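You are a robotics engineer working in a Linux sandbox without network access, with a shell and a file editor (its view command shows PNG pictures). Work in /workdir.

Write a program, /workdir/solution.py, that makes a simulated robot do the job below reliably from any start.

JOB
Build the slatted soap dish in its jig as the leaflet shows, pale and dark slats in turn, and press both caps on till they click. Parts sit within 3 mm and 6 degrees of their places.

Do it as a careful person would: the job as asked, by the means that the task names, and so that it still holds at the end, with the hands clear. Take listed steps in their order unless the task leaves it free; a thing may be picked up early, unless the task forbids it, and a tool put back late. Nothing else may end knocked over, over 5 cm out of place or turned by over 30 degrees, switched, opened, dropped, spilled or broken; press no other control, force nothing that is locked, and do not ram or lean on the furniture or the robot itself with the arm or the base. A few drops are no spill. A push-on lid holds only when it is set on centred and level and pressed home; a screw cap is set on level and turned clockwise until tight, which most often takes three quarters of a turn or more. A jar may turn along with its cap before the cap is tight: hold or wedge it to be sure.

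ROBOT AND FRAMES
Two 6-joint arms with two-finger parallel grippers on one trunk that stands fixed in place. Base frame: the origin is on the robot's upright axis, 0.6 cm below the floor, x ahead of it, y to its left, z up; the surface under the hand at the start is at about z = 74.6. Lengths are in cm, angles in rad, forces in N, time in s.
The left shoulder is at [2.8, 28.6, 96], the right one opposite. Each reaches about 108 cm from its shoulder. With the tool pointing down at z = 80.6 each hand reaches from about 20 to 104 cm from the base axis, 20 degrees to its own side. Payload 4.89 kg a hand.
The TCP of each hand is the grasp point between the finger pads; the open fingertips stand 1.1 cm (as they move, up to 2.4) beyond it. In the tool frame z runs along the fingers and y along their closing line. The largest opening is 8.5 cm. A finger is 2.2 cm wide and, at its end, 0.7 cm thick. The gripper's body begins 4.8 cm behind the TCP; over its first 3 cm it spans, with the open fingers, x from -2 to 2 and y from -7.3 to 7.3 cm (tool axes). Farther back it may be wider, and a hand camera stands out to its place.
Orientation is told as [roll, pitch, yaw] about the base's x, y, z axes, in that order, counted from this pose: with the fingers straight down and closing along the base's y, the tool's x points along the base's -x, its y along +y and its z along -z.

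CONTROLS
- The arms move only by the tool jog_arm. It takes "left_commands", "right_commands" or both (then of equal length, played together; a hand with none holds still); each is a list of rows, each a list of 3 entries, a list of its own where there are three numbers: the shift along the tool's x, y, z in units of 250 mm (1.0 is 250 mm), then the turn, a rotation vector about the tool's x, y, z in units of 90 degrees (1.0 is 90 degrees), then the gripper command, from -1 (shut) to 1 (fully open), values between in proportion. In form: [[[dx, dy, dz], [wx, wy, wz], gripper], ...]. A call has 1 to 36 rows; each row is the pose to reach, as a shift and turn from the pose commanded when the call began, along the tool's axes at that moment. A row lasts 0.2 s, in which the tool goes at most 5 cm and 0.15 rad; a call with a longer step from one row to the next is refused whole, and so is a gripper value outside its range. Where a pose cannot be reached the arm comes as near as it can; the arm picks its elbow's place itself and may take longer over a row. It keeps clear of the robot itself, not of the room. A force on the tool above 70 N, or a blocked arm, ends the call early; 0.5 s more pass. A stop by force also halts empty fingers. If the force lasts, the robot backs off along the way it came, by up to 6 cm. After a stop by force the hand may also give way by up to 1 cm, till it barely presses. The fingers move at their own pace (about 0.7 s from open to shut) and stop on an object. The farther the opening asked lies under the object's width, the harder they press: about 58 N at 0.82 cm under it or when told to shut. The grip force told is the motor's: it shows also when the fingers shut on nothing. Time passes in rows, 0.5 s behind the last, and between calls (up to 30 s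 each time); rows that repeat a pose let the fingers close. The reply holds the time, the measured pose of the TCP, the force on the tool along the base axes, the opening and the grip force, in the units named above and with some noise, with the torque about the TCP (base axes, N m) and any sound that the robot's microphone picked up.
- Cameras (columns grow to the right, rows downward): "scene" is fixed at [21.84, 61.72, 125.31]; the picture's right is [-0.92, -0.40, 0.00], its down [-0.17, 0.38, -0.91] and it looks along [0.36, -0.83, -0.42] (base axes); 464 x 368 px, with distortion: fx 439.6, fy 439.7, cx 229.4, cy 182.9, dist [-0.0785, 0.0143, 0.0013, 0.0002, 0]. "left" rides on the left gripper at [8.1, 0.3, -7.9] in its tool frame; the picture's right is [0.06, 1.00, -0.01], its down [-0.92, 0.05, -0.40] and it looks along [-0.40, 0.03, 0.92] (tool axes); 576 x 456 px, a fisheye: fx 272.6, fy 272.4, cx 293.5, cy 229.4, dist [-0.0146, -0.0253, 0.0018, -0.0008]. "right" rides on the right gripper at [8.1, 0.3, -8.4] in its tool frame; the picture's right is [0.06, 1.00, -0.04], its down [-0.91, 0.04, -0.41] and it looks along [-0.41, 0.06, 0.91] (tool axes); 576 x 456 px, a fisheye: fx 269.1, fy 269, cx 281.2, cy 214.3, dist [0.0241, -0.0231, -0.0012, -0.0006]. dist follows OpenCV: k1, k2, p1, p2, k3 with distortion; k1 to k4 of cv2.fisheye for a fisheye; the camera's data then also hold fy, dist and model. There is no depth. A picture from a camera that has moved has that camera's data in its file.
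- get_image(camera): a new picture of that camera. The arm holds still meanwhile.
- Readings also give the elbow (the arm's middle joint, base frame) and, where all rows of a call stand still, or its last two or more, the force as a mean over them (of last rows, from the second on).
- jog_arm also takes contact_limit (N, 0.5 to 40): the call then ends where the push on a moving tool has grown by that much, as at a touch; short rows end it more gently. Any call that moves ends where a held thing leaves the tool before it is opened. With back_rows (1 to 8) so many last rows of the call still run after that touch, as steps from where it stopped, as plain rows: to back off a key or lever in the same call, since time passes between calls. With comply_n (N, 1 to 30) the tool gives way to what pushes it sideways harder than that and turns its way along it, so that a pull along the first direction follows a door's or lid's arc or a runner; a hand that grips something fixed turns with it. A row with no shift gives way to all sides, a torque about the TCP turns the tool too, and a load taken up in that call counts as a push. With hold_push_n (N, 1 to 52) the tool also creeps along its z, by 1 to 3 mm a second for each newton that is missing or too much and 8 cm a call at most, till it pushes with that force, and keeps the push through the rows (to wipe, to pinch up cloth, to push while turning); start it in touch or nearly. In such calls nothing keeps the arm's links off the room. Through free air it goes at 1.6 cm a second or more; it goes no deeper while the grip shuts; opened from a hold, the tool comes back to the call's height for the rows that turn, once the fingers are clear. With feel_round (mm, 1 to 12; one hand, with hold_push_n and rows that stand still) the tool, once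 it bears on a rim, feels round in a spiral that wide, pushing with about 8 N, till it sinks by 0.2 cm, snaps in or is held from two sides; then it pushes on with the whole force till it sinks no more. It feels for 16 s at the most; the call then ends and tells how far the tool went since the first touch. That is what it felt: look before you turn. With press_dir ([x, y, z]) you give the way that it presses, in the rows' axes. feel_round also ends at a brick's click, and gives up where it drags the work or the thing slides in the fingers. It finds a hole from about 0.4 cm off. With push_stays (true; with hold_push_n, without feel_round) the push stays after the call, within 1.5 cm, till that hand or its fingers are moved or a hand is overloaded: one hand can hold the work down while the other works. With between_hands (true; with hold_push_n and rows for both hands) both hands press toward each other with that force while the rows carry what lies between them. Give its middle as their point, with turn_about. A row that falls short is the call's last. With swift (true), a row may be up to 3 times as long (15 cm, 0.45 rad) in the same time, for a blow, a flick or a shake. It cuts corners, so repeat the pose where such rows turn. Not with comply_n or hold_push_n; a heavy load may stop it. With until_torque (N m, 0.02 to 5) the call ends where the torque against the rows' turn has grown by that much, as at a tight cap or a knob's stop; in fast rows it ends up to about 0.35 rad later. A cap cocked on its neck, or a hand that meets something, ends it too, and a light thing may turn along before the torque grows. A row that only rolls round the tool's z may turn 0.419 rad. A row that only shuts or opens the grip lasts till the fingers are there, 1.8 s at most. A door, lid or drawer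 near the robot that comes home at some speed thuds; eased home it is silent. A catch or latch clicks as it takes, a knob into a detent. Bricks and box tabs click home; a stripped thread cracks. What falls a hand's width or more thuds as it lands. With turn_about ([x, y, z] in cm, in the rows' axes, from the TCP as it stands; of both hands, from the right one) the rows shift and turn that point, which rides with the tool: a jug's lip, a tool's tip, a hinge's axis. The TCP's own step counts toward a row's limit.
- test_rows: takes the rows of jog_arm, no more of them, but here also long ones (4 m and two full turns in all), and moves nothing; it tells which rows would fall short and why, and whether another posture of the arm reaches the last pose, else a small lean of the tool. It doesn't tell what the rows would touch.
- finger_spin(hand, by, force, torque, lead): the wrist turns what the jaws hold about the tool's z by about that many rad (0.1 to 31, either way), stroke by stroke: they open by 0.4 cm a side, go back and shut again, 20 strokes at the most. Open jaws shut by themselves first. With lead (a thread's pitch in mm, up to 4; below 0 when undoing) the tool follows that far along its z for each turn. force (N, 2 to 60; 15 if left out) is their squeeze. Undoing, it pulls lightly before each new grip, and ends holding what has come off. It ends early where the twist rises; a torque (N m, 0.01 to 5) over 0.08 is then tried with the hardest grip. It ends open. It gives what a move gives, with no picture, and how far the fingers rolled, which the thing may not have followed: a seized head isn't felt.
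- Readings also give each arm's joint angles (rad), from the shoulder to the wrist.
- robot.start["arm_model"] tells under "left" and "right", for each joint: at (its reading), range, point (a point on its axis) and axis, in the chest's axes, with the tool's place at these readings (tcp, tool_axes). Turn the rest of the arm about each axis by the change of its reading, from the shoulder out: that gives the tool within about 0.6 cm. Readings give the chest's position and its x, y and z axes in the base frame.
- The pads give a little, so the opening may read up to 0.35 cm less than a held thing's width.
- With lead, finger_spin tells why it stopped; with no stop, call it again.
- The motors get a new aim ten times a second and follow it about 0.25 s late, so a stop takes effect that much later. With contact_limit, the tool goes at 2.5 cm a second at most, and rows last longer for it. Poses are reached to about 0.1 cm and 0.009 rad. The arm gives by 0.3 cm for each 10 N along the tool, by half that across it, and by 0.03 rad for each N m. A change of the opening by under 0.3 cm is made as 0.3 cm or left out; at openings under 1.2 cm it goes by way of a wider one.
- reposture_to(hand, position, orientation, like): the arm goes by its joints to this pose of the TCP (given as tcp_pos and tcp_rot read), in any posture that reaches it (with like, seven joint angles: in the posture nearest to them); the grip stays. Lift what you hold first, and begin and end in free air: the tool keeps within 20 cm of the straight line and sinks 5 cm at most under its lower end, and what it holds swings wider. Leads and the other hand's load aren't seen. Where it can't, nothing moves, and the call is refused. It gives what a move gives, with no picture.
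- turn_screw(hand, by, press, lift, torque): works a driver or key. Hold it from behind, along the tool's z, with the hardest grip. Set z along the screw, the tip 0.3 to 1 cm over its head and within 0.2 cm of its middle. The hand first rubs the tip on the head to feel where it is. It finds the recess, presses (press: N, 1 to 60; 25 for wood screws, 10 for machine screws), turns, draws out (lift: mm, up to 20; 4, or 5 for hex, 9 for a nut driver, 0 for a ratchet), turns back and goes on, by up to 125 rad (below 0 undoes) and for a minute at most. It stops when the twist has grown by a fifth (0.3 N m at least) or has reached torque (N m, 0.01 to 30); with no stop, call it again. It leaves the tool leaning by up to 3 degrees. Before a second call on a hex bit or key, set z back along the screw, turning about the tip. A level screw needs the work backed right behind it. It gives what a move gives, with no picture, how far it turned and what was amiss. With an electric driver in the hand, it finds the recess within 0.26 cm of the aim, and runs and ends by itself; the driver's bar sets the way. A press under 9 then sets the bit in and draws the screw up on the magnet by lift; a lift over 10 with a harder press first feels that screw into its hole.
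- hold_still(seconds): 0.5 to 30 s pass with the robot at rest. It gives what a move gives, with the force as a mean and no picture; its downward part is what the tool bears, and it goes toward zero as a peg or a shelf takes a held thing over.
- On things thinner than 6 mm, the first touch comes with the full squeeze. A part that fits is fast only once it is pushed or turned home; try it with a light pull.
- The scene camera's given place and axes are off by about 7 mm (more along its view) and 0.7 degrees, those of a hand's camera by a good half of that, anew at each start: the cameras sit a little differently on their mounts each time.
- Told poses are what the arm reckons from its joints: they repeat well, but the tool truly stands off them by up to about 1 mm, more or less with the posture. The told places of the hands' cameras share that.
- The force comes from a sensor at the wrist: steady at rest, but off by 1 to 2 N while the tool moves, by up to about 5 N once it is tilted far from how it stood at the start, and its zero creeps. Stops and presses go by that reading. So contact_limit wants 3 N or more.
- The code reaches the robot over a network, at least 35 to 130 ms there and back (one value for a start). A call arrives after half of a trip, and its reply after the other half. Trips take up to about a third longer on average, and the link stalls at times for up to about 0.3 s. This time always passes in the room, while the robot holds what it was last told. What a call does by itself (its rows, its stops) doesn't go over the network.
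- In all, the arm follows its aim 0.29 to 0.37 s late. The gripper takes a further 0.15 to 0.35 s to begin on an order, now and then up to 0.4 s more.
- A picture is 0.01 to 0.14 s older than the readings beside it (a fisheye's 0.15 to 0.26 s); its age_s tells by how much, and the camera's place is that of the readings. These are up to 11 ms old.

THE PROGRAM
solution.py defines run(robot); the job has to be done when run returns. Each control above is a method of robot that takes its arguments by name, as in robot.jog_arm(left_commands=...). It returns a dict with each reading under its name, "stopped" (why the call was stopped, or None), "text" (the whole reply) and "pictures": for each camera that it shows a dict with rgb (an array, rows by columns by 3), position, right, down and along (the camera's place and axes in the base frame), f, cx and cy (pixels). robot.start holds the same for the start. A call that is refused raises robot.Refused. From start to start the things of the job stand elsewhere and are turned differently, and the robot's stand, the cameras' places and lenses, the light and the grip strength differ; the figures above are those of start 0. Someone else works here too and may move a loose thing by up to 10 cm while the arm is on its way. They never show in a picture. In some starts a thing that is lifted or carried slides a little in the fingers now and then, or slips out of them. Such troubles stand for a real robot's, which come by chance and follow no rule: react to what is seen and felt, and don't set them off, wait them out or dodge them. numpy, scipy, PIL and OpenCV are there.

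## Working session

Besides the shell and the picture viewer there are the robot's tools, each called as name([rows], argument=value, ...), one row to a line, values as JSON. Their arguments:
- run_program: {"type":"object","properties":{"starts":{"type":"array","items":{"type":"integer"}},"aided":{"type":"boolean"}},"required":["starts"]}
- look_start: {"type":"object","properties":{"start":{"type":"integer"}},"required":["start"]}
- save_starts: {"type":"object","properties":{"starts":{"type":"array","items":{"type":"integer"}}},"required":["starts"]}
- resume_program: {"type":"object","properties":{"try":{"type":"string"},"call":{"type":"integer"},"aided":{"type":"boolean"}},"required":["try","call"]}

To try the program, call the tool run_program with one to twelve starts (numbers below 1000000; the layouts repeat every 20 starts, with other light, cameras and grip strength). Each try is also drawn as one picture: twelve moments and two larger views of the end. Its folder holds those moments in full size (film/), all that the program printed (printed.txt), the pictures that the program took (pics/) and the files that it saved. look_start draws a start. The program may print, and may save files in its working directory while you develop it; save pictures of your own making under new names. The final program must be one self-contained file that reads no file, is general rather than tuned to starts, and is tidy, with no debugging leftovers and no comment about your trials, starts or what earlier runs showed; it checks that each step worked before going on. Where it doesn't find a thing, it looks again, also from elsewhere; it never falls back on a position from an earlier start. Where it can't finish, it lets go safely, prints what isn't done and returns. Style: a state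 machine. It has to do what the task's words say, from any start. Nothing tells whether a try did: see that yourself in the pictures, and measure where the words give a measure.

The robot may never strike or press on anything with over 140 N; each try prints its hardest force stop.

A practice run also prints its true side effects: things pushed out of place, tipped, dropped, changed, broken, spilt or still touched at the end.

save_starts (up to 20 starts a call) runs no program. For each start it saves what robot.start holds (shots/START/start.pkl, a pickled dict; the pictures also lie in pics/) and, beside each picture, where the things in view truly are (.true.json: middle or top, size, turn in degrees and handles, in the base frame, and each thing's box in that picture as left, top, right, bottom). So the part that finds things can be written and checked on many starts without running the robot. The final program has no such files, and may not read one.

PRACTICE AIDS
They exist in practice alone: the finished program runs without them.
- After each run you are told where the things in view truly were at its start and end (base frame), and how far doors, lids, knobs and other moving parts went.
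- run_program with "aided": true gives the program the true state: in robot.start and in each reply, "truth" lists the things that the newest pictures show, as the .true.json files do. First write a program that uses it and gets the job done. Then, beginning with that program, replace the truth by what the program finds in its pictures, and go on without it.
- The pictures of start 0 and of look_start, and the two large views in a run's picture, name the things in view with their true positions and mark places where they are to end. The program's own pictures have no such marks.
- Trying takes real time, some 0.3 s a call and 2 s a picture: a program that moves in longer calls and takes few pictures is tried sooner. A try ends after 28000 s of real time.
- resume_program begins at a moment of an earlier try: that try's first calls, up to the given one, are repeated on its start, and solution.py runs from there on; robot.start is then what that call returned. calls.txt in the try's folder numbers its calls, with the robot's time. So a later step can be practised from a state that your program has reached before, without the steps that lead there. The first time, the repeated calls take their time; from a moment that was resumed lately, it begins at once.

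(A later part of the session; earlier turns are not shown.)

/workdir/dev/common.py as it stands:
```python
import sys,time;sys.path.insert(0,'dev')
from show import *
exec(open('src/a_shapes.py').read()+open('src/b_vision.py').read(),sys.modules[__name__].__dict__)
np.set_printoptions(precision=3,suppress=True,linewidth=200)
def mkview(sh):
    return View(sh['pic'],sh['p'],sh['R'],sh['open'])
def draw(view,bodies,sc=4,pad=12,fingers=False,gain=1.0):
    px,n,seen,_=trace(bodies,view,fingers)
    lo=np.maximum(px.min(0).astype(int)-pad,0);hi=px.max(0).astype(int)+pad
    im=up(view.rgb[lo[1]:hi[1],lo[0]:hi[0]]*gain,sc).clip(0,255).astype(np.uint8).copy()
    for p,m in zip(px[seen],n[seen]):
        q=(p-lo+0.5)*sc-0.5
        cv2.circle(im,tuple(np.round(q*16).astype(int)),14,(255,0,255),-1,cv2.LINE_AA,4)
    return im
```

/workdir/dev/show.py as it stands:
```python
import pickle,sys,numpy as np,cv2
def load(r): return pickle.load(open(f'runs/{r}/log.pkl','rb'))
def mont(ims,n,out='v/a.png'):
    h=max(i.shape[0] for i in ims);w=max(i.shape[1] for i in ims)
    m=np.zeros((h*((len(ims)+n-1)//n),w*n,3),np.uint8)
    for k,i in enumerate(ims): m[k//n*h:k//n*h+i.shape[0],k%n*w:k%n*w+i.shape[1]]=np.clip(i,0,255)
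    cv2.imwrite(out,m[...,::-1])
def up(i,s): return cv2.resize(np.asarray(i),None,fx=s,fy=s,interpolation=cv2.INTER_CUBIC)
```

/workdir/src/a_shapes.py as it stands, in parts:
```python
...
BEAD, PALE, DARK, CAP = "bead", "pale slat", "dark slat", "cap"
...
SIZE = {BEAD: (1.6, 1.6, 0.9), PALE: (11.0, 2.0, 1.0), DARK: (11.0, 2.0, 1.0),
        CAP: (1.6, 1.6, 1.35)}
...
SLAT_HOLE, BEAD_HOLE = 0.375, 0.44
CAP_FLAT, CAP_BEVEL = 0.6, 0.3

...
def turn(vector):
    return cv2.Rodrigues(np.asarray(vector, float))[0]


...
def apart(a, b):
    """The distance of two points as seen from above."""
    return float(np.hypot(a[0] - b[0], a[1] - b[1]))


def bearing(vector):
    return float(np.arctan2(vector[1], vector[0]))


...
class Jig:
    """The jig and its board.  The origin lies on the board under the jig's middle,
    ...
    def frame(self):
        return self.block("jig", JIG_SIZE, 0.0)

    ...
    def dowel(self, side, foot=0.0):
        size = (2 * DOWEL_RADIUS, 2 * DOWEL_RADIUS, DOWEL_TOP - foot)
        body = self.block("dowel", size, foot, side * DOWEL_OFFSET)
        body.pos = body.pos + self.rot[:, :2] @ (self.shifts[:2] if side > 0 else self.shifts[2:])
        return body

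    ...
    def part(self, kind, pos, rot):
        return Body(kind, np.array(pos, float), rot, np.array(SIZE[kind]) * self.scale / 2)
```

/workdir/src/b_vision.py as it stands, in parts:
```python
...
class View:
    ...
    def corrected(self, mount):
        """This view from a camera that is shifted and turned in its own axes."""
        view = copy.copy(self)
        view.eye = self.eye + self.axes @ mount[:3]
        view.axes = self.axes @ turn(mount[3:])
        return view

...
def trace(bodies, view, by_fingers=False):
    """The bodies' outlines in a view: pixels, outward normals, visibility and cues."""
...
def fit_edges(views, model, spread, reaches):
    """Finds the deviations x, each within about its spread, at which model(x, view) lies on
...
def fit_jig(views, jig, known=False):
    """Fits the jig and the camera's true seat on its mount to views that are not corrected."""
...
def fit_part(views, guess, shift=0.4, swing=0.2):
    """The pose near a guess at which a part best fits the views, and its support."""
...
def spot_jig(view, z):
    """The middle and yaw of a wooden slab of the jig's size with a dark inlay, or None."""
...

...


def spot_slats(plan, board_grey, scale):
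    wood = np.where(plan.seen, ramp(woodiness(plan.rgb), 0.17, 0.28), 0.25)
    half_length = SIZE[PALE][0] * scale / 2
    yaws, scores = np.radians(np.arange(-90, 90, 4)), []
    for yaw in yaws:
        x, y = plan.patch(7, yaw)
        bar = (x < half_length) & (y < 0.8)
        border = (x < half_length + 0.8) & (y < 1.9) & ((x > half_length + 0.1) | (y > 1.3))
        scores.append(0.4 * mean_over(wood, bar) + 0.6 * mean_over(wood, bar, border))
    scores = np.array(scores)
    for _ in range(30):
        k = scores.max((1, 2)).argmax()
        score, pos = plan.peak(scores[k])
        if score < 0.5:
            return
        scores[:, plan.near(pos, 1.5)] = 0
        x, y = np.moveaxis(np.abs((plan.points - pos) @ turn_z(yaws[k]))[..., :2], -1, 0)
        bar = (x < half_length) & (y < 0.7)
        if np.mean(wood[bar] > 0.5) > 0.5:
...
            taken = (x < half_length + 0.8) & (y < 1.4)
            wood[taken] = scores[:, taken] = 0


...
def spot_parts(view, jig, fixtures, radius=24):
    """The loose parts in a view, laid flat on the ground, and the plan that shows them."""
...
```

View /workdir/v/a.png

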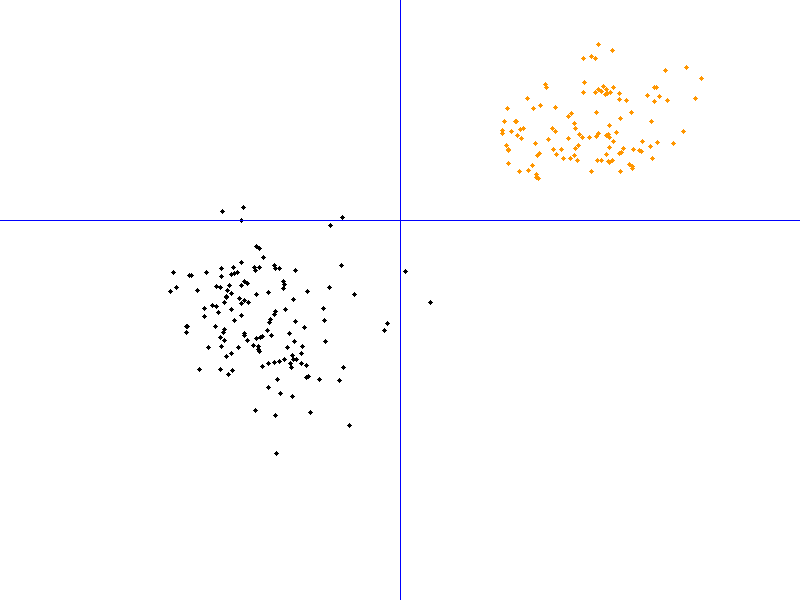

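```bash
cd /workdir; python - <<'E'
s=open('src/b_vision.py').read()
old=s[s.index("            light = np.percentile(plan.rgb[bar"):s.index("            taken = (x < half_length + 0.8)")]
s=s.replace(old,'''            yield wood_kind(plan.rgb[bar & (wood > 0.5)], board_grey), pos, yaws[k]
''')
s=s.replace('''def spot_slats(''','''def wood_kind(colours, board_grey):
    """Pale wood is both lighter and yellower than dark wood."""
    red, green, blue = np.log(np.percentile(colours, 65, axis=0) + 6)
    yellow = (green - blue) / max(red - blue, 0.1)
    return PALE if green - np.log(board_grey + 6) + 2.5 * yellow > 1.15 else DARK


def spot_slats(''')
open('src/b_vision.py','w').write(s)
E
cat > dev/t7.py <<'E'
from common import *
CAL=pickle.load(open('dev/cal.pkl','rb'))
K={'spacer bead':BEAD,'dowel cap':CAP,'pale slat':PALE,'dark slat':DARK}
ims=[]
for s in range(10):
    L=load(f'006_start{s}');S=[x for x in L['shots'] if x['tag']=='part'];jig,m,ml=CAL[s]
    for k in range(0,len(S),3):
        t=S[k]['part'];V=[mkview(x).corrected(m) for x in S[k:k+3]]
        t=min([q for q in S[k+2]['truth'] if q['name']==t['name']],key=lambda q:apart(q['centre'],t['centre']))
        parts,plan=spot_parts(V[2],jig,[jig.frame(),jig.dowel(1),jig.dowel(-1)])
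        c=[p for p in parts if p.kind==K[t['name']] and apart(p.pos,t['centre'])<1.5]
        if not c: print(s,t['name'],'MISS');continue
        t0=time.time();f,sup=fit_part([V[0],V[2]],c[0])
        yw=(np.degrees(bearing(f.rot[:,0]))-t['yaw']+90)%180-90 if not f.is_round else 0
        print(s,f"{f.kind:9s}",(c[0].pos-t['centre']).round(2),(f.pos-t['centre']).round(2),f"yaw {yw:.1f} tilt {np.degrees(f.tilt):.0f}/{t['tilt']} sup {sup:.2f} {time.time()-t0:.2f}s")
        if f.is_round: ims+=[draw(v,[f],5,6) for v in(V[0],V[2])]
mont(ims,8)
E
python dev/t7.py
```

```text
0 bead      [-0.02 -0.02 -0.04] [-0.02  0.   -0.08] yaw 0.0 tilt 1/0 sup 0.82 0.03s
0 cap       [-0.09 -0.02 -0.04] [-0.08 -0.05  0.06] yaw 0.0 tilt 1/0 sup 0.71 0.03s
0 pale slat [ 0.01  0.02 -0.02] [-0.05 -0.02 -0.1 ] yaw 0.4 tilt 0/0 sup 0.98 0.04s
0 dark slat [ 0.68  0.28 -0.79] [ 0.52  0.35 -1.14] yaw -1.1 tilt 18/9 sup 0.44 0.04s
1 bead      [-0.01  0.11 -0.03] [-0.04  0.07  0.  ] yaw 0.0 tilt 1/0 sup 0.72 0.03s
1 cap       [-0.08 -0.05 -0.02] [-0.06 -0.02  0.08] yaw 0.0 tilt 2/0 sup 0.68 0.03s
1 pale slat [-0.03  0.05  0.02] [-0.03 -0.   -0.  ] yaw 0.4 tilt 0/0 sup 0.98 0.04s
1 dark slat [0.05 0.03 0.02] [-0.03 -0.01  0.03] yaw 0.3 tilt 3/0 sup 0.96 0.04s
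2 bead      [ 0.04 -0.03  0.01] [ 0.04 -0.01 -0.07] yaw 0.0 tilt 0/0 sup 0.76 0.03s
2 cap       [-0.1   0.08  0.03] [-0.08  0.03  0.12] yaw 0.0 tilt 4/0 sup 0.71 0.03s
2 pale slat [ 0.09  0.06 -0.04] [ 0.06 -0.03 -0.1 ] yaw 0.1 tilt 0/0 sup 0.97 0.04s
2 dark slat [ 0.04 -0.06 -0.04] [-0.03 -0.03 -0.1 ] yaw -0.1 tilt 0/0 sup 0.97 0.04s
3 bead      [ 0.07  0.01 -0.02] [ 0.04 -0.03 -0.01] yaw 0.0 tilt 2/0 sup 0.62 0.03s
3 cap       [-0.05 -0.04 -0.  ] [ 0.01 -0.08  0.15] yaw 0.0 tilt 14/0 sup 0.50 0.03s
3 pale slat [0.06 0.07 0.03] [ 0.    0.02 -0.02] yaw 0.2 tilt 0/0 sup 0.87 0.04s
3 dark slat [0.22 0.16 0.03] [-0.02  0.03  0.05] yaw -0.4 tilt 0/0 sup 0.90 0.04s
4 bead      [-0.11  0.03 -0.05] [ 0.01  0.01 -0.04] yaw 0.0 tilt 3/0 sup 0.78 0.02s
4 cap       [ 0.01 -0.08 -0.04] [ 0.02 -0.06  0.08] yaw 0.0 tilt 1/0 sup 0.74 0.02s
4 pale slat [-0.03  0.12 -0.  ] [-0.01  0.04  0.  ] yaw -0.5 tilt 0/0 sup 0.98 0.03s
4 dark slat [ 0.15 -0.03 -0.  ] [ 0.02 -0.03 -0.01] yaw 0.3 tilt 4/0 sup 0.97 0.03s
5 bead      [-0.04  0.06 -0.  ] [-0.03  0.05 -0.08] yaw 0.0 tilt 1/0 sup 0.77 0.02s
5 cap       [-0.03  0.01  0.02] [-0.03  0.02  0.09] yaw 0.0 tilt 0/0 sup 0.70 0.02s
5 pale slat [-0.02  0.05  0.05] [-0.01 -0.01 -0.01] yaw 0.0 tilt 0/0 sup 0.96 0.03s
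5 dark slat [0.   0.1  0.05] [0.02 0.06 0.01] yaw -0.6 tilt 2/0 sup 0.95 0.04s
6 bead      [ 0.05  0.09 -0.05] [ 0.04  0.07 -0.09] yaw 0.0 tilt 1/0 sup 0.63 0.02s
6 cap       [-0.04 -0.02 -0.03] [0.   0.04 0.12] yaw 0.0 tilt 8/0 sup 0.58 0.02s
6 pale slat [-0.05  0.08  0.  ] [-0.05  0.02  0.01] yaw -0.2 tilt 0/0 sup 0.94 0.03s
6 dark slat [ 0.21 -0.02  0.  ] [-0.01  0.02  0.03] yaw -0.1 tilt 1/0 sup 0.90 0.03s
7 bead      [ 0.07  0.01 -0.04] [ 0.05 -0.02 -0.05] yaw 0.0 tilt 1/0 sup 0.78 0.02s
7 cap       [ 0.31 -0.02 -0.02] [ 0.   -0.04  0.05] yaw 0.0 tilt 1/0 sup 0.64 0.02s
7 pale slat [ 0.31  0.09 -0.57] [ 0.08 -0.06 -0.04] yaw 0.1 tilt 9/9 sup 0.98 0.03s
7 dark slat [0.01 0.04 0.01] [ 0.   -0.01 -0.04] yaw -0.3 tilt 2/0 sup 0.97 0.04s
8 bead      [-0.04  0.07 -0.07] [-0.05  0.06 -0.03] yaw 0.0 tilt 1/0 sup 0.73 0.02s
8 cap       [-0.07  0.03 -0.04] [-0.04  0.12 -0.04] yaw 0.0 tilt 1/0 sup 0.69 0.02s
8 pale slat [-0.03  0.16 -0.03] [-0.09  0.05 -0.01] yaw -0.6 tilt 0/0 sup 0.95 0.03s
8 dark slat [ 0.08  0.04 -0.03] [-0.09  0.09 -0.11] yaw -0.4 tilt 1/0 sup 0.94 0.03s
9 bead      [ 0.08 -0.02 -0.01] [ 0.08 -0.02 -0.09] yaw 0.0 tilt 1/0 sup 0.74 0.03s
9 pale slat [ 0.09  0.01 -0.06] [ 0.01 -0.03 -0.14] yaw 0.4 tilt 0/0 sup 0.89 0.04s
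9 dark slat [ 0.19  0.01 -0.06] [ 0.06  0.   -0.04] yaw 0.5 tilt 3/0 sup 0.91 0.04s
```

View /workdir/v/a.png

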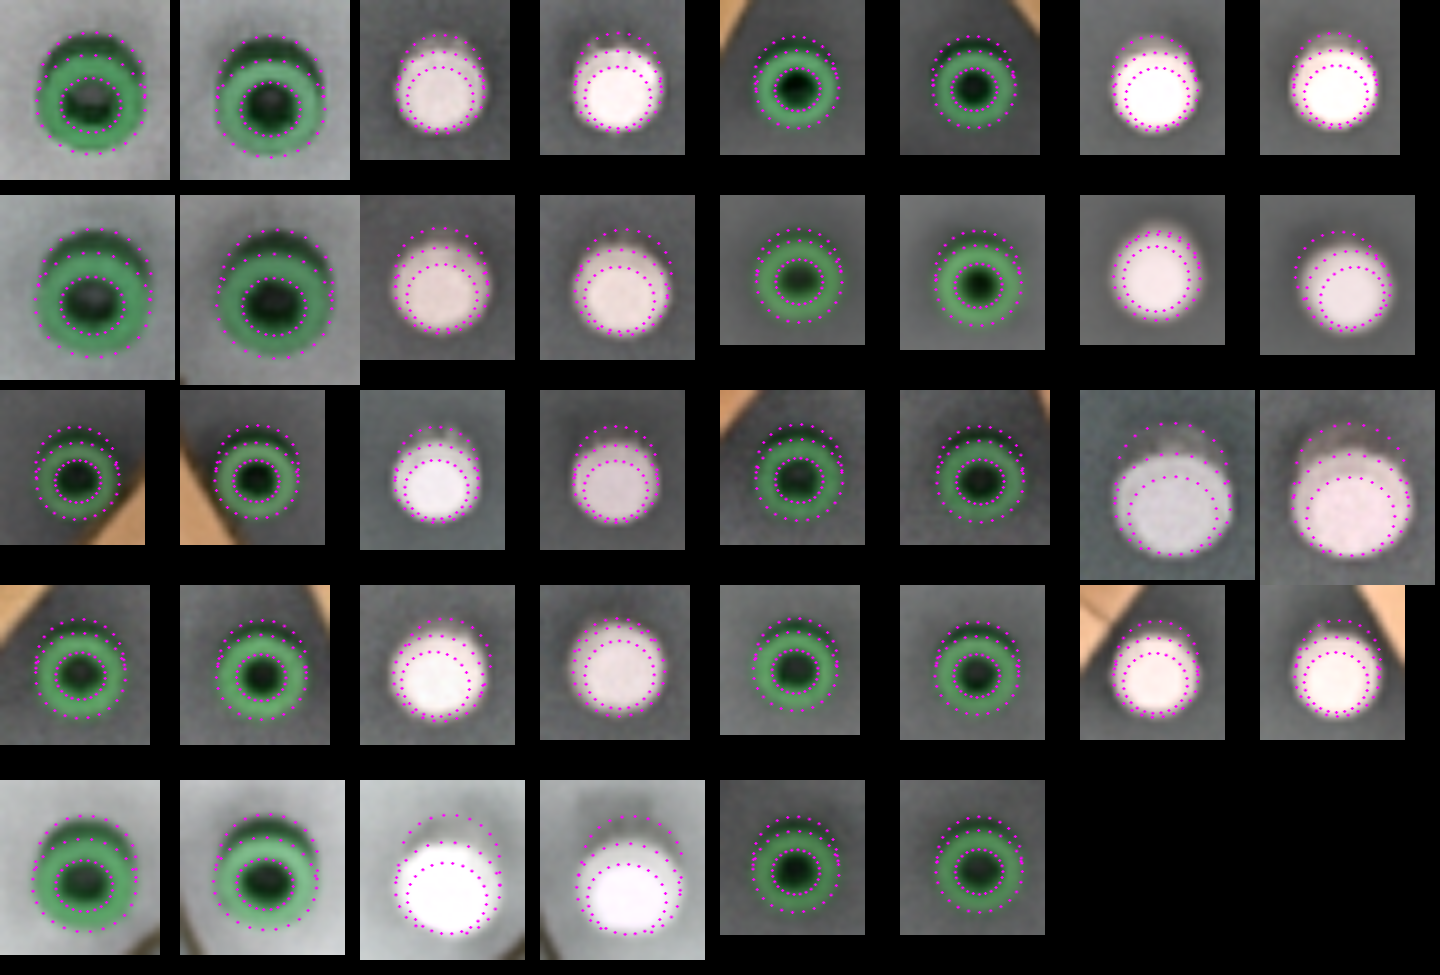

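```bash
cd /workdir; sed -i 's/CAP_FLAT, CAP_BEVEL = 0.6, 0.3/CAP_FLAT, CAP_BEVEL = 0.6, 0.2/' src/a_shapes.py
cat > dev/t8.py <<'E'
from common import *
K={'spacer bead':BEAD,'dowel cap':CAP,'pale slat':PALE,'dark slat':DARK}
ims=[];CAL={}
def fit_held(view,guess,slide):
    def part_at(x):
        return replace(guess,pos=guess.pos+view.tool@x[:3],rot=turn(view.tool@x[3:])@guess.rot)
    x,sup=fit_edges([view],lambda x,v:trace([part_at(x)],v,True),[0.3,0.08,slide,0.01,0.06,0.015],(6,4,3,2,1.5))
    return part_at(x),sup,x
for s in(24,33,34):
    L=load(f'007_start{s}');S=L['shots']
    V=[mkview(x) for x in S if x['tag'] in('jig','first')]
    r=spot_jig(V[1],76.3);jig,m,sup=fit_jig(V,Jig(r[0]-[0,0,1.3],r[1],0.97));print(s,jig.pos,jig.scale,m,sup);CAL[s]=(jig,m)
    for sh in S:
        if sh['tag']!='held':continue
        v=mkview(sh).corrected(m);kind=K[sh['name']]
        t=max([q for q in sh['truth'] if q['name']==sh['name']],key=lambda q:q['centre'][2])
        g=jig.part(kind,v.tcp+v.tool@[0,0,2.5-SIZE[kind][2]*jig.scale/2],v.tool@np.diag([-1,1,-1]))
        f,sup,x=fit_held(v,g,0.1)
        print(f"{kind:9s}",x.round(2),'err',((f.pos-t['centre'])@v.tool).round(2),f"tilt {np.degrees(f.tilt):.0f}/{t['tilt']} sup {sup:.2f}")
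        if s!=24 and kind!=BEAD or len(ims)<4: ims.append(draw(v,[f],4 if f.is_round else 1.5,8,True,1.3))
pickle.dump(CAL,open('dev/cal7.pkl','wb'))
mont(ims,8)
E
python dev/t8.py
```

```text
24 [ 75.139 -28.585  73.962] 0.9546128754869415 [ 0.338  0.106 -0.186  0.002 -0.002 -0.001] 0.9031117399567454
bead      [-0.06 -0.02  0.18  0.    0.03 -0.  ] err [-0.09 -0.    0.09] tilt 2/0 sup 0.76
bead      [ 0.01 -0.13 -0.01 -0.    0.02  0.  ] err [ 0.25 -0.16  0.06] tilt 1/0 sup 0.38
pale slat [-0.   -0.01  0.1   0.   -0.    0.01] err [ 0.03 -0.02  0.13] tilt 1/0 sup 0.93
bead      [-0.19 -0.01  0.19  0.   -0.   -0.  ] err [-0.09 -0.06  0.16] tilt 0/1 sup 0.75
bead      [-0.14  0.01  0.21  0.    0.02 -0.  ] err [-0.1   0.02  0.15] tilt 1/0 sup 0.79
dark slat [-0.16 -0.01  0.07 -0.   -0.01  0.  ] err [-0.07 -0.01  0.12] tilt 1/0 sup 0.90
bead      [-0.15  0.01  0.21 -0.    0.02  0.  ] err [-0.17 -0.    0.17] tilt 1/0 sup 0.85
bead      [-0.21  0.01  0.13 -0.    0.    0.  ] err [-0.16 -0.    0.24] tilt 0/0 sup 0.80
pale slat [ 0.11 -0.02  0.1   0.   -0.    0.  ] err [-0.04 -0.05  0.08] tilt 1/0 sup 0.92
bead      [-0.16  0.02  0.15  0.    0.04  0.  ] err [-0.11  0.01  0.1 ] tilt 2/1 sup 0.84
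bead      [ 0.09  0.05 -0.    0.   -0.01 -0.  ] err [ 7.7   0.14 -5.14] tilt 1/0 sup 0.14
33 [ 65.282 -25.056  75.607] 0.9794014197638926 [-0.334 -0.042 -0.345  0.003  0.006 -0.003] 0.8466106526595657
bead      [-0.17  0.03  0.23  0.    0.02 -0.  ] err [-0.21  0.05  0.2 ] tilt 1/0 sup 0.72
bead      [-0.19 -0.02  0.2  -0.    0.03  0.  ] err [-0.21 -0.05  0.24] tilt 2/1 sup 0.73
pale slat [ 0.21 -0.02  0.   -0.    0.05  0.01] err [ 0.24 -0.   -0.4 ] tilt 3/1 sup 0.71
bead      [-0.01 -0.    0.18  0.    0.02 -0.  ] err [-0.18  0.03  0.27] tilt 1/1 sup 0.73
bead      [-0.13 -0.02  0.24 -0.   -0.01 -0.  ] err [-0.16 -0.02  0.28] tilt 0/1 sup 0.74
dark slat [-0.09 -0.02  0.12 -0.   -0.01  0.  ] err [-0.1   0.03  0.1 ] tilt 1/1 sup 0.86
bead      [-0.2   0.01  0.23 -0.    0.02  0.  ] err [-0.18  0.07  0.18] tilt 1/0 sup 0.68
bead      [-0.16 -0.02  0.2  -0.    0.02  0.  ] err [-0.21 -0.    0.21] tilt 1/0 sup 0.71
pale slat [-0.11 -0.02 -0.02 -0.   -0.    0.01] err [-0.05 -0.   -0.02] tilt 0/0 sup 0.84
bead      [-0.22 -0.01  0.18 -0.    0.02  0.  ] err [-0.16 -0.02  0.23] tilt 1/1 sup 0.76
bead      [-0.11  0.02  0.23 -0.    0.01  0.  ] err [-0.12  0.04  0.19] tilt 1/1 sup 0.75
dark slat [ 0.06 -0.03 -0.05  0.    0.01  0.02] err [ 0.16 -0.   -0.7 ] tilt 1/0 sup 0.39
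cap       [-0.12  0.01  0.1  -0.    0.01  0.  ] err [-0.01 -0.02 -0.  ] tilt 1/0 sup 0.51
34 [ 66.884 -24.004  73.94 ] 0.9374407271142897 [-0.173  0.412 -0.669 -0.003  0.003 -0.004] 0.8645389881138339
bead      [-0.08 -0.02  0.14 -0.    0.03  0.  ] err [-0.15 -0.02  0.11] tilt 2/0 sup 0.86
bead      [-0.05 -0.03  0.13  0.    0.02 -0.  ] err [-0.17 -0.03  0.13] tilt 1/0 sup 0.81
pale slat [ 0.11 -0.04 -0.08 -0.   -0.01  0.01] err [-0.1   0.01 -0.02] tilt 0/0 sup 0.90
bead      [-0.03 -0.    0.11  0.    0.03 -0.  ] err [-0.15  0.01  0.05] tilt 2/0 sup 0.78
bead      [-0.09 -0.05  0.09  0.    0.02 -0.  ] err [-0.1  -0.06  0.03] tilt 1/0 sup 0.74
dark slat [-0.01 -0.05  0.    0.   -0.02 -0.  ] err [-0.09  0.02 -0.04] tilt 1/0 sup 0.91
bead      [ 0.03 -0.02  0.11  0.    0.02 -0.  ] err [-0.21 -0.02  0.13] tilt 1/0 sup 0.81
bead      [-0.12 -0.03  0.11 -0.    0.03  0.  ] err [-0.15 -0.03  0.05] tilt 2/0 sup 0.84
pale slat [ 0.05 -0.02 -0.05  0.   -0.02  0.01] err [-0.09  0.03  0.08] tilt 1/0 sup 0.95
bead      [-0.16 -0.04  0.16  0.    0.03 -0.  ] err [-0.21 -0.01  0.06] tilt 2/1 sup 0.81
bead      [-0.08 -0.02  0.13  0.    0.02 -0.  ] err [-0.13 -0.03  0.1 ] tilt 1/0 sup 0.79
dark slat [-0.12 -0.04 -0.02 -0.   -0.01 -0.  ] err [-0.07 -0.   -0.01] tilt 1/0 sup 0.90
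cap       [-0.07 -0.06  0.07  0.    0.02 -0.  ] err [-0.16 -0.04 -0.02] tilt 1/0 sup 0.61
cap       [-0.17 -0.01  0.03 -0.    0.02  0.  ] err [-0.2  -0.02  0.08] tilt 1/1 sup 0.69
```

View /workdir/v/a.png

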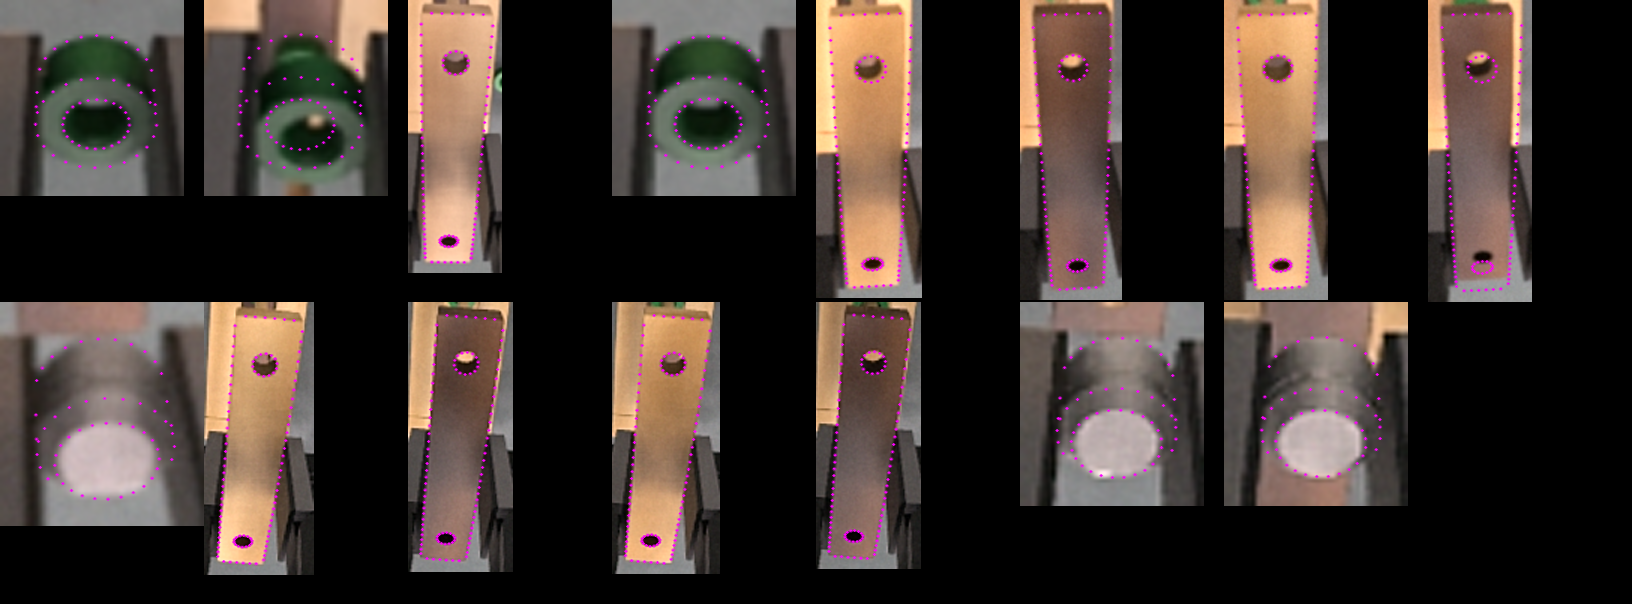

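```bash
cd /workdir; cat > dev/t9.py <<'E'
from common import *
for s in(24,33,34):
    L=load(f'007_start{s}');S=L['shots'];print(s)
    for sh in S:
        if sh['tag'] not in('grip','held','low'):continue
        c=[q for q in sh['truth'] if q['name']==sh['name']]
        if not c: continue
        t=min(c,key=lambda q:np.linalg.norm(q['centre']-sh['p']))
        print(sh['name'][:9] if sh['tag']=='grip' else '',sh['tag'],((t['centre']-sh['p'])@sh['R']).round(2),t['tilt'],sh['open'],end='\n' if sh['tag']=='low' else ' ')
E
python dev/t9.py | head -28; grep -n -i -E "slid|slip" runs/007_start*/printed.txt runs/007_start*/*.txt | head; ls runs/007_start33
```

```text
24
spacer be grip [ 0.04 -0.04  2.09] 0 1.48  held [ 0.03 -0.02  2.16] 0 1.4  low [ 0.03 -0.    2.09] 0 1.4
spacer be grip [-0.24  0.05  1.93] 0 1.44  held [-0.25  0.03  2.  ] 0 1.44  low [-0.3  -0.01  1.99] 0 1.44
pale slat grip [-0.03 -0.    2.03] 0 1.92  held [-0.03  0.01  1.99] 0 1.92  low [-0.03 -0.04  2.01] 0 1.92
spacer be grip [-0.12 -0.01  2.09] 2 1.4  held [-0.1   0.05  2.1 ] 1 1.4  low [-0.09 -0.01  2.09] 1 1.4
spacer be grip [-0.03  0.01  2.11] 1 1.4  held [-0.04 -0.01  2.13] 0 1.4  low [0.   0.01 2.1 ] 0 1.4
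dark slat grip [-0.09  0.01  1.98] 0 1.92  held [-0.09  0.01  1.98] 0 1.88  low [-0.09 -0.05  1.95] 0 1.88
spacer be grip [-0.01 -0.05  2.08] 0 1.53  held [0.01 0.02 2.11] 0 1.53  low [ 0.03 -0.01  2.09] 0 1.53
spacer be grip [-0.07 -0.02  1.98] 0 1.48  held [-0.05  0.01  1.96] 0 1.48  low [-0.06  0.03  1.97] 0 1.48
pale slat grip [0.01 0.01 2.  ] 0 1.92  held [0.15 0.03 2.04] 0 1.92  low [0.1  0.03 2.16] 0 1.88
spacer be grip [-0.04  0.02  2.08] 0 1.53  held [-0.06  0.01  2.12] 1 1.53  low [-0.03 -0.02  2.13] 0 1.53
spacer be grip [ 0.01 -0.02  3.13] 0 0.0  held [ 0.01 -0.21  8.97] 0 0.0 33
spacer be grip [0.04 0.01 2.02] 0 1.44  held [ 0.04 -0.02  2.09] 0 1.44  low [ 0.02 -0.01  2.03] 0 1.44
spacer be grip [-0.11 -0.04  2.01] 1 1.44  held [0.02 0.03 2.02] 1 1.44  low [-0.05  0.03  2.04] 1 1.44
pale slat grip [0.   0.02 1.94] 0 1.98  held [-0.03 -0.02  2.41] 1 1.98  low [-0.03  0.04  2.36] 0 1.98
spacer be grip [0.16 0.04 1.93] 1 1.44  held [ 0.17 -0.04  1.97] 1 1.44  low [ 0.2  -0.01  1.95] 1 1.44
spacer be grip [ 0.03 -0.03  2.05] 1 1.44  held [0.03 0.   2.02] 1 1.44  low [0.11 0.   2.03] 0 1.44
dark slat grip [-0.02  0.03  2.01] 0 1.98  held [ 0.01 -0.06  2.03] 1 1.98  low [-0.02  0.01  1.97] 0 1.98
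spacer be grip [-0.1  -0.06  2.06] 0 1.44  held [-0.02 -0.06  2.11] 0 1.44  low [-0.01  0.05  2.1 ] 0 1.44
spacer be grip [0.06 0.02 1.99] 0 1.44  held [ 0.04 -0.01  2.04] 0 1.44  low [ 0.01 -0.02  2.01] 0 1.44
pale slat grip [-0.1   0.02  2.02] 0 1.98  held [-0.06 -0.02  2.01] 0 1.98  low [-0.09  0.02  2.  ] 0 1.98
spacer be grip [-0.02  0.03  2.  ] 0 1.56  held [-0.06  0.01  2.01] 1 1.56  low [-0.04 -0.06  2.05] 1 1.56
spacer be grip [0.05 0.01 2.09] 0 1.56  held [ 0.01 -0.02  2.1 ] 1 1.56  low [0.03 0.03 2.12] 0 1.52
dark slat grip [-0.06 -0.02  2.7 ] 0 1.98  held [-0.1  -0.03  2.66] 0 1.98  low [-0.16  0.05  2.7 ] 0 1.98
dowel cap grip [-0.09  0.03  1.91] 0 1.52  held [-0.12  0.02  1.94] 0 1.52 34
spacer be grip [-0.   -0.02  2.06] 0 1.48  held [ 0.07 -0.    2.11] 0 1.48  low [ 0.11 -0.04  2.12] 0 1.48
spacer be grip [ 0.05 -0.06  2.06] 0 1.37  held [0.12 0.   2.08] 0 1.37  low [ 0.13 -0.06  2.09] 0 1.37
pale slat grip [0.02 0.01 1.99] 0 1.87  held [ 0.21 -0.05  1.97] 0 1.87  low [ 0.17 -0.01  2.02] 0 1.87
calls.txt
film
film.png
log.pkl
pics
printed.txt
solution.py
```

```bash
cd /workdir; python - <<'E'
import pickle,numpy as np
d=pickle.load(open('shots/0/start.pkl','rb'))
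m=d['arm_model']
print({k:(v if k not in('left','right') else '') for k,v in m.items()})
for h in('right','left'):
    print(h,m[h])
E
head -c 1500 summ.txt
```

```text
{'left': '', 'right': ''}
right {'at': [-0.02147, 0.15516, 0.0, 1.62333, 1.77832, 1.5708, -0.02199], 'range': [[-2.96706, 2.96706], [-1.65806, 1.95477], [0.0, 0.0], [0.03491, 2.86234], [-1.15192, 4.76475], [-2.96706, 2.96706], [-3.05433, 3.05433]], 'point': [[6.0, -42.0, 0.0], [6.3, -28.2, 0.0], [6.3, -28.2, 0.0], [12.58, -41.44, 41.99], [50.93, -42.27, 33.9], [51.2, -29.57, 33.9], [61.2, -29.78, 23.9]], 'axis': [[0.0, 0.0, 1.0], [0.0215, 0.9998, 0.0], [0.0, 0.0, 0.0], [0.0215, 0.9998, 0.0], [-0.0215, -0.9998, 0.0], [-0.9998, 0.0215, 0.0003], [-0.0003, 0.0, -1.0]], 'slides': [False, False, False, False, False, False, False], 'tcp': [61.2, -29.78, 9.69], 'tool_axes': [[-1.0, -0.0005, 0.0003], [-0.0005, 1.0, 0.0], [-0.0003, 0.0, -1.0]]}
left {'at': [0.23126, 0.06685, 0.0, 1.60029, 1.66661, 1.57167, 0.23143], 'range': [[-2.96706, 2.96706], [-1.65806, 1.95477], [0.0, 0.0], [0.03491, 2.86234], [-1.15192, 4.76475], [-2.96706, 2.96706], [-3.05433, 3.05433]], 'point': [[6.0, 42.0, 0.0], [2.84, 28.57, 0.0], [2.84, 28.57, 0.0], [8.6, 40.67, 42.41], [46.58, 31.73, 38.64], [43.67, 19.36, 38.64], [53.4, 17.08, 28.63]], 'axis': [[0.0, 0.0, -1.0], [0.2292, 0.9734, 0.0], [0.0, 0.0, 0.0], [0.2292, 0.9734, 0.0], [-0.2292, -0.9734, 0.0], [0.9734, -0.2292, -0.0005], [0.0003, -0.0009, 1.0]], 'slides': [False, False, False, False, False, False, False], 'tcp': [53.4, 17.1, 14.43], 'tool_axes': [[-1.0, -0.0001, 0.0003], [-0.0001, 1.0, 0.0009], [-0.0003, 0.0009, -1.0]]}
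== start 0 [53.39, 17.12, 110.43] [61.2, -29.75, 105.69] [ 21.84  61.72 125.31]
   dark slat [46.1, -45.7, 75.9] [10.8, 2.0, 1.0] 136.0 9 [74.6, 77.1] 
   dark slat [75.3, -49.3, 76.0] [10.8, 2.0, 1.0] 90.0 0 [75.5, 76.5] 
   dowel cap [66.8, 17.4, 76.2] [1.6, 1.6, 1.3] -88.0 0 [75.5, 76.8] 
   dowel cap [79.3, -18.6, 76.2] [1.6, 1.6, 1.3] -25.0 0 [75.5, 76.8] 
   dowelled slat [65.2, -20.9, 80.7] [10.8, 2.0, 9.3] -94.0 0 [76.1, 85.4] 
   pale slat [59.6, -34.4, 76.0] [10.8, 2.0, 1.0] -34.0 0 [75.5, 76.5] 
   pale slat [70.9, -32.6, 76.0] [10.8, 2.0, 1.0] 58.0 0 [75.5, 76.5] 
   soap dish work board [65.2, -20.9, 75.7] [82.2, 33.3, 2.2] -94.0 0 [74.6, 76.8] 
   spacer bead [47.6, 0.4, 75.1] [1.6, 1.6, 0.9] -53.0 0 [74.6, 75.5] 
   spacer bead [54.3, 4.9, 75.9] [1.6, 1.6, 0.9] -153.0 0 [75.5, 76.4] 
   spacer bead [59.1, -8.8, 75.9] [1.6, 1.6, 0.9] 85.0 0 [75.5, 76.4] 
   spacer bead [60.5, 17.2, 75.9] [1.6, 1.6, 0.9] -104.0 0 [75.5, 76.4] 
   spacer bead [61.6, -18.0, 75.9] [1.6, 1.6, 0.9] -75.0 0 [75.5, 76.4] 
   spacer bead [74.1, 4.1, 75.9] [1.6, 1.6, 0.9] -46.0 0 [75.5, 76.4] 
   spacer bead [77.6, -7.3, 75.9] [1.6, 1.6, 0.9] -110.0 0 [75.5, 76.4] 
   spacer bead [78.1, -10.5, 75.9] [1.6, 1.6, 0.9] -15.0 0 [75.5, 76.4] 
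== start 1 [54.6, 12.8, 105.86] [57.0, -25.85, 104.05] [ 46.86 -95.5  110.96]
   dark slat [68.0, -47.4, 74.4] [10.2, 1.9, 0.9] 89.0 0 [74.0, 74.9] 
   dark slat [85.4, -10.3, 74.4] [10.2, 1.9, 0.9] -54.0 0 [74.0, 74.9] 
   dowel cap [83.4, 1.8, 74.6] [1.5
```

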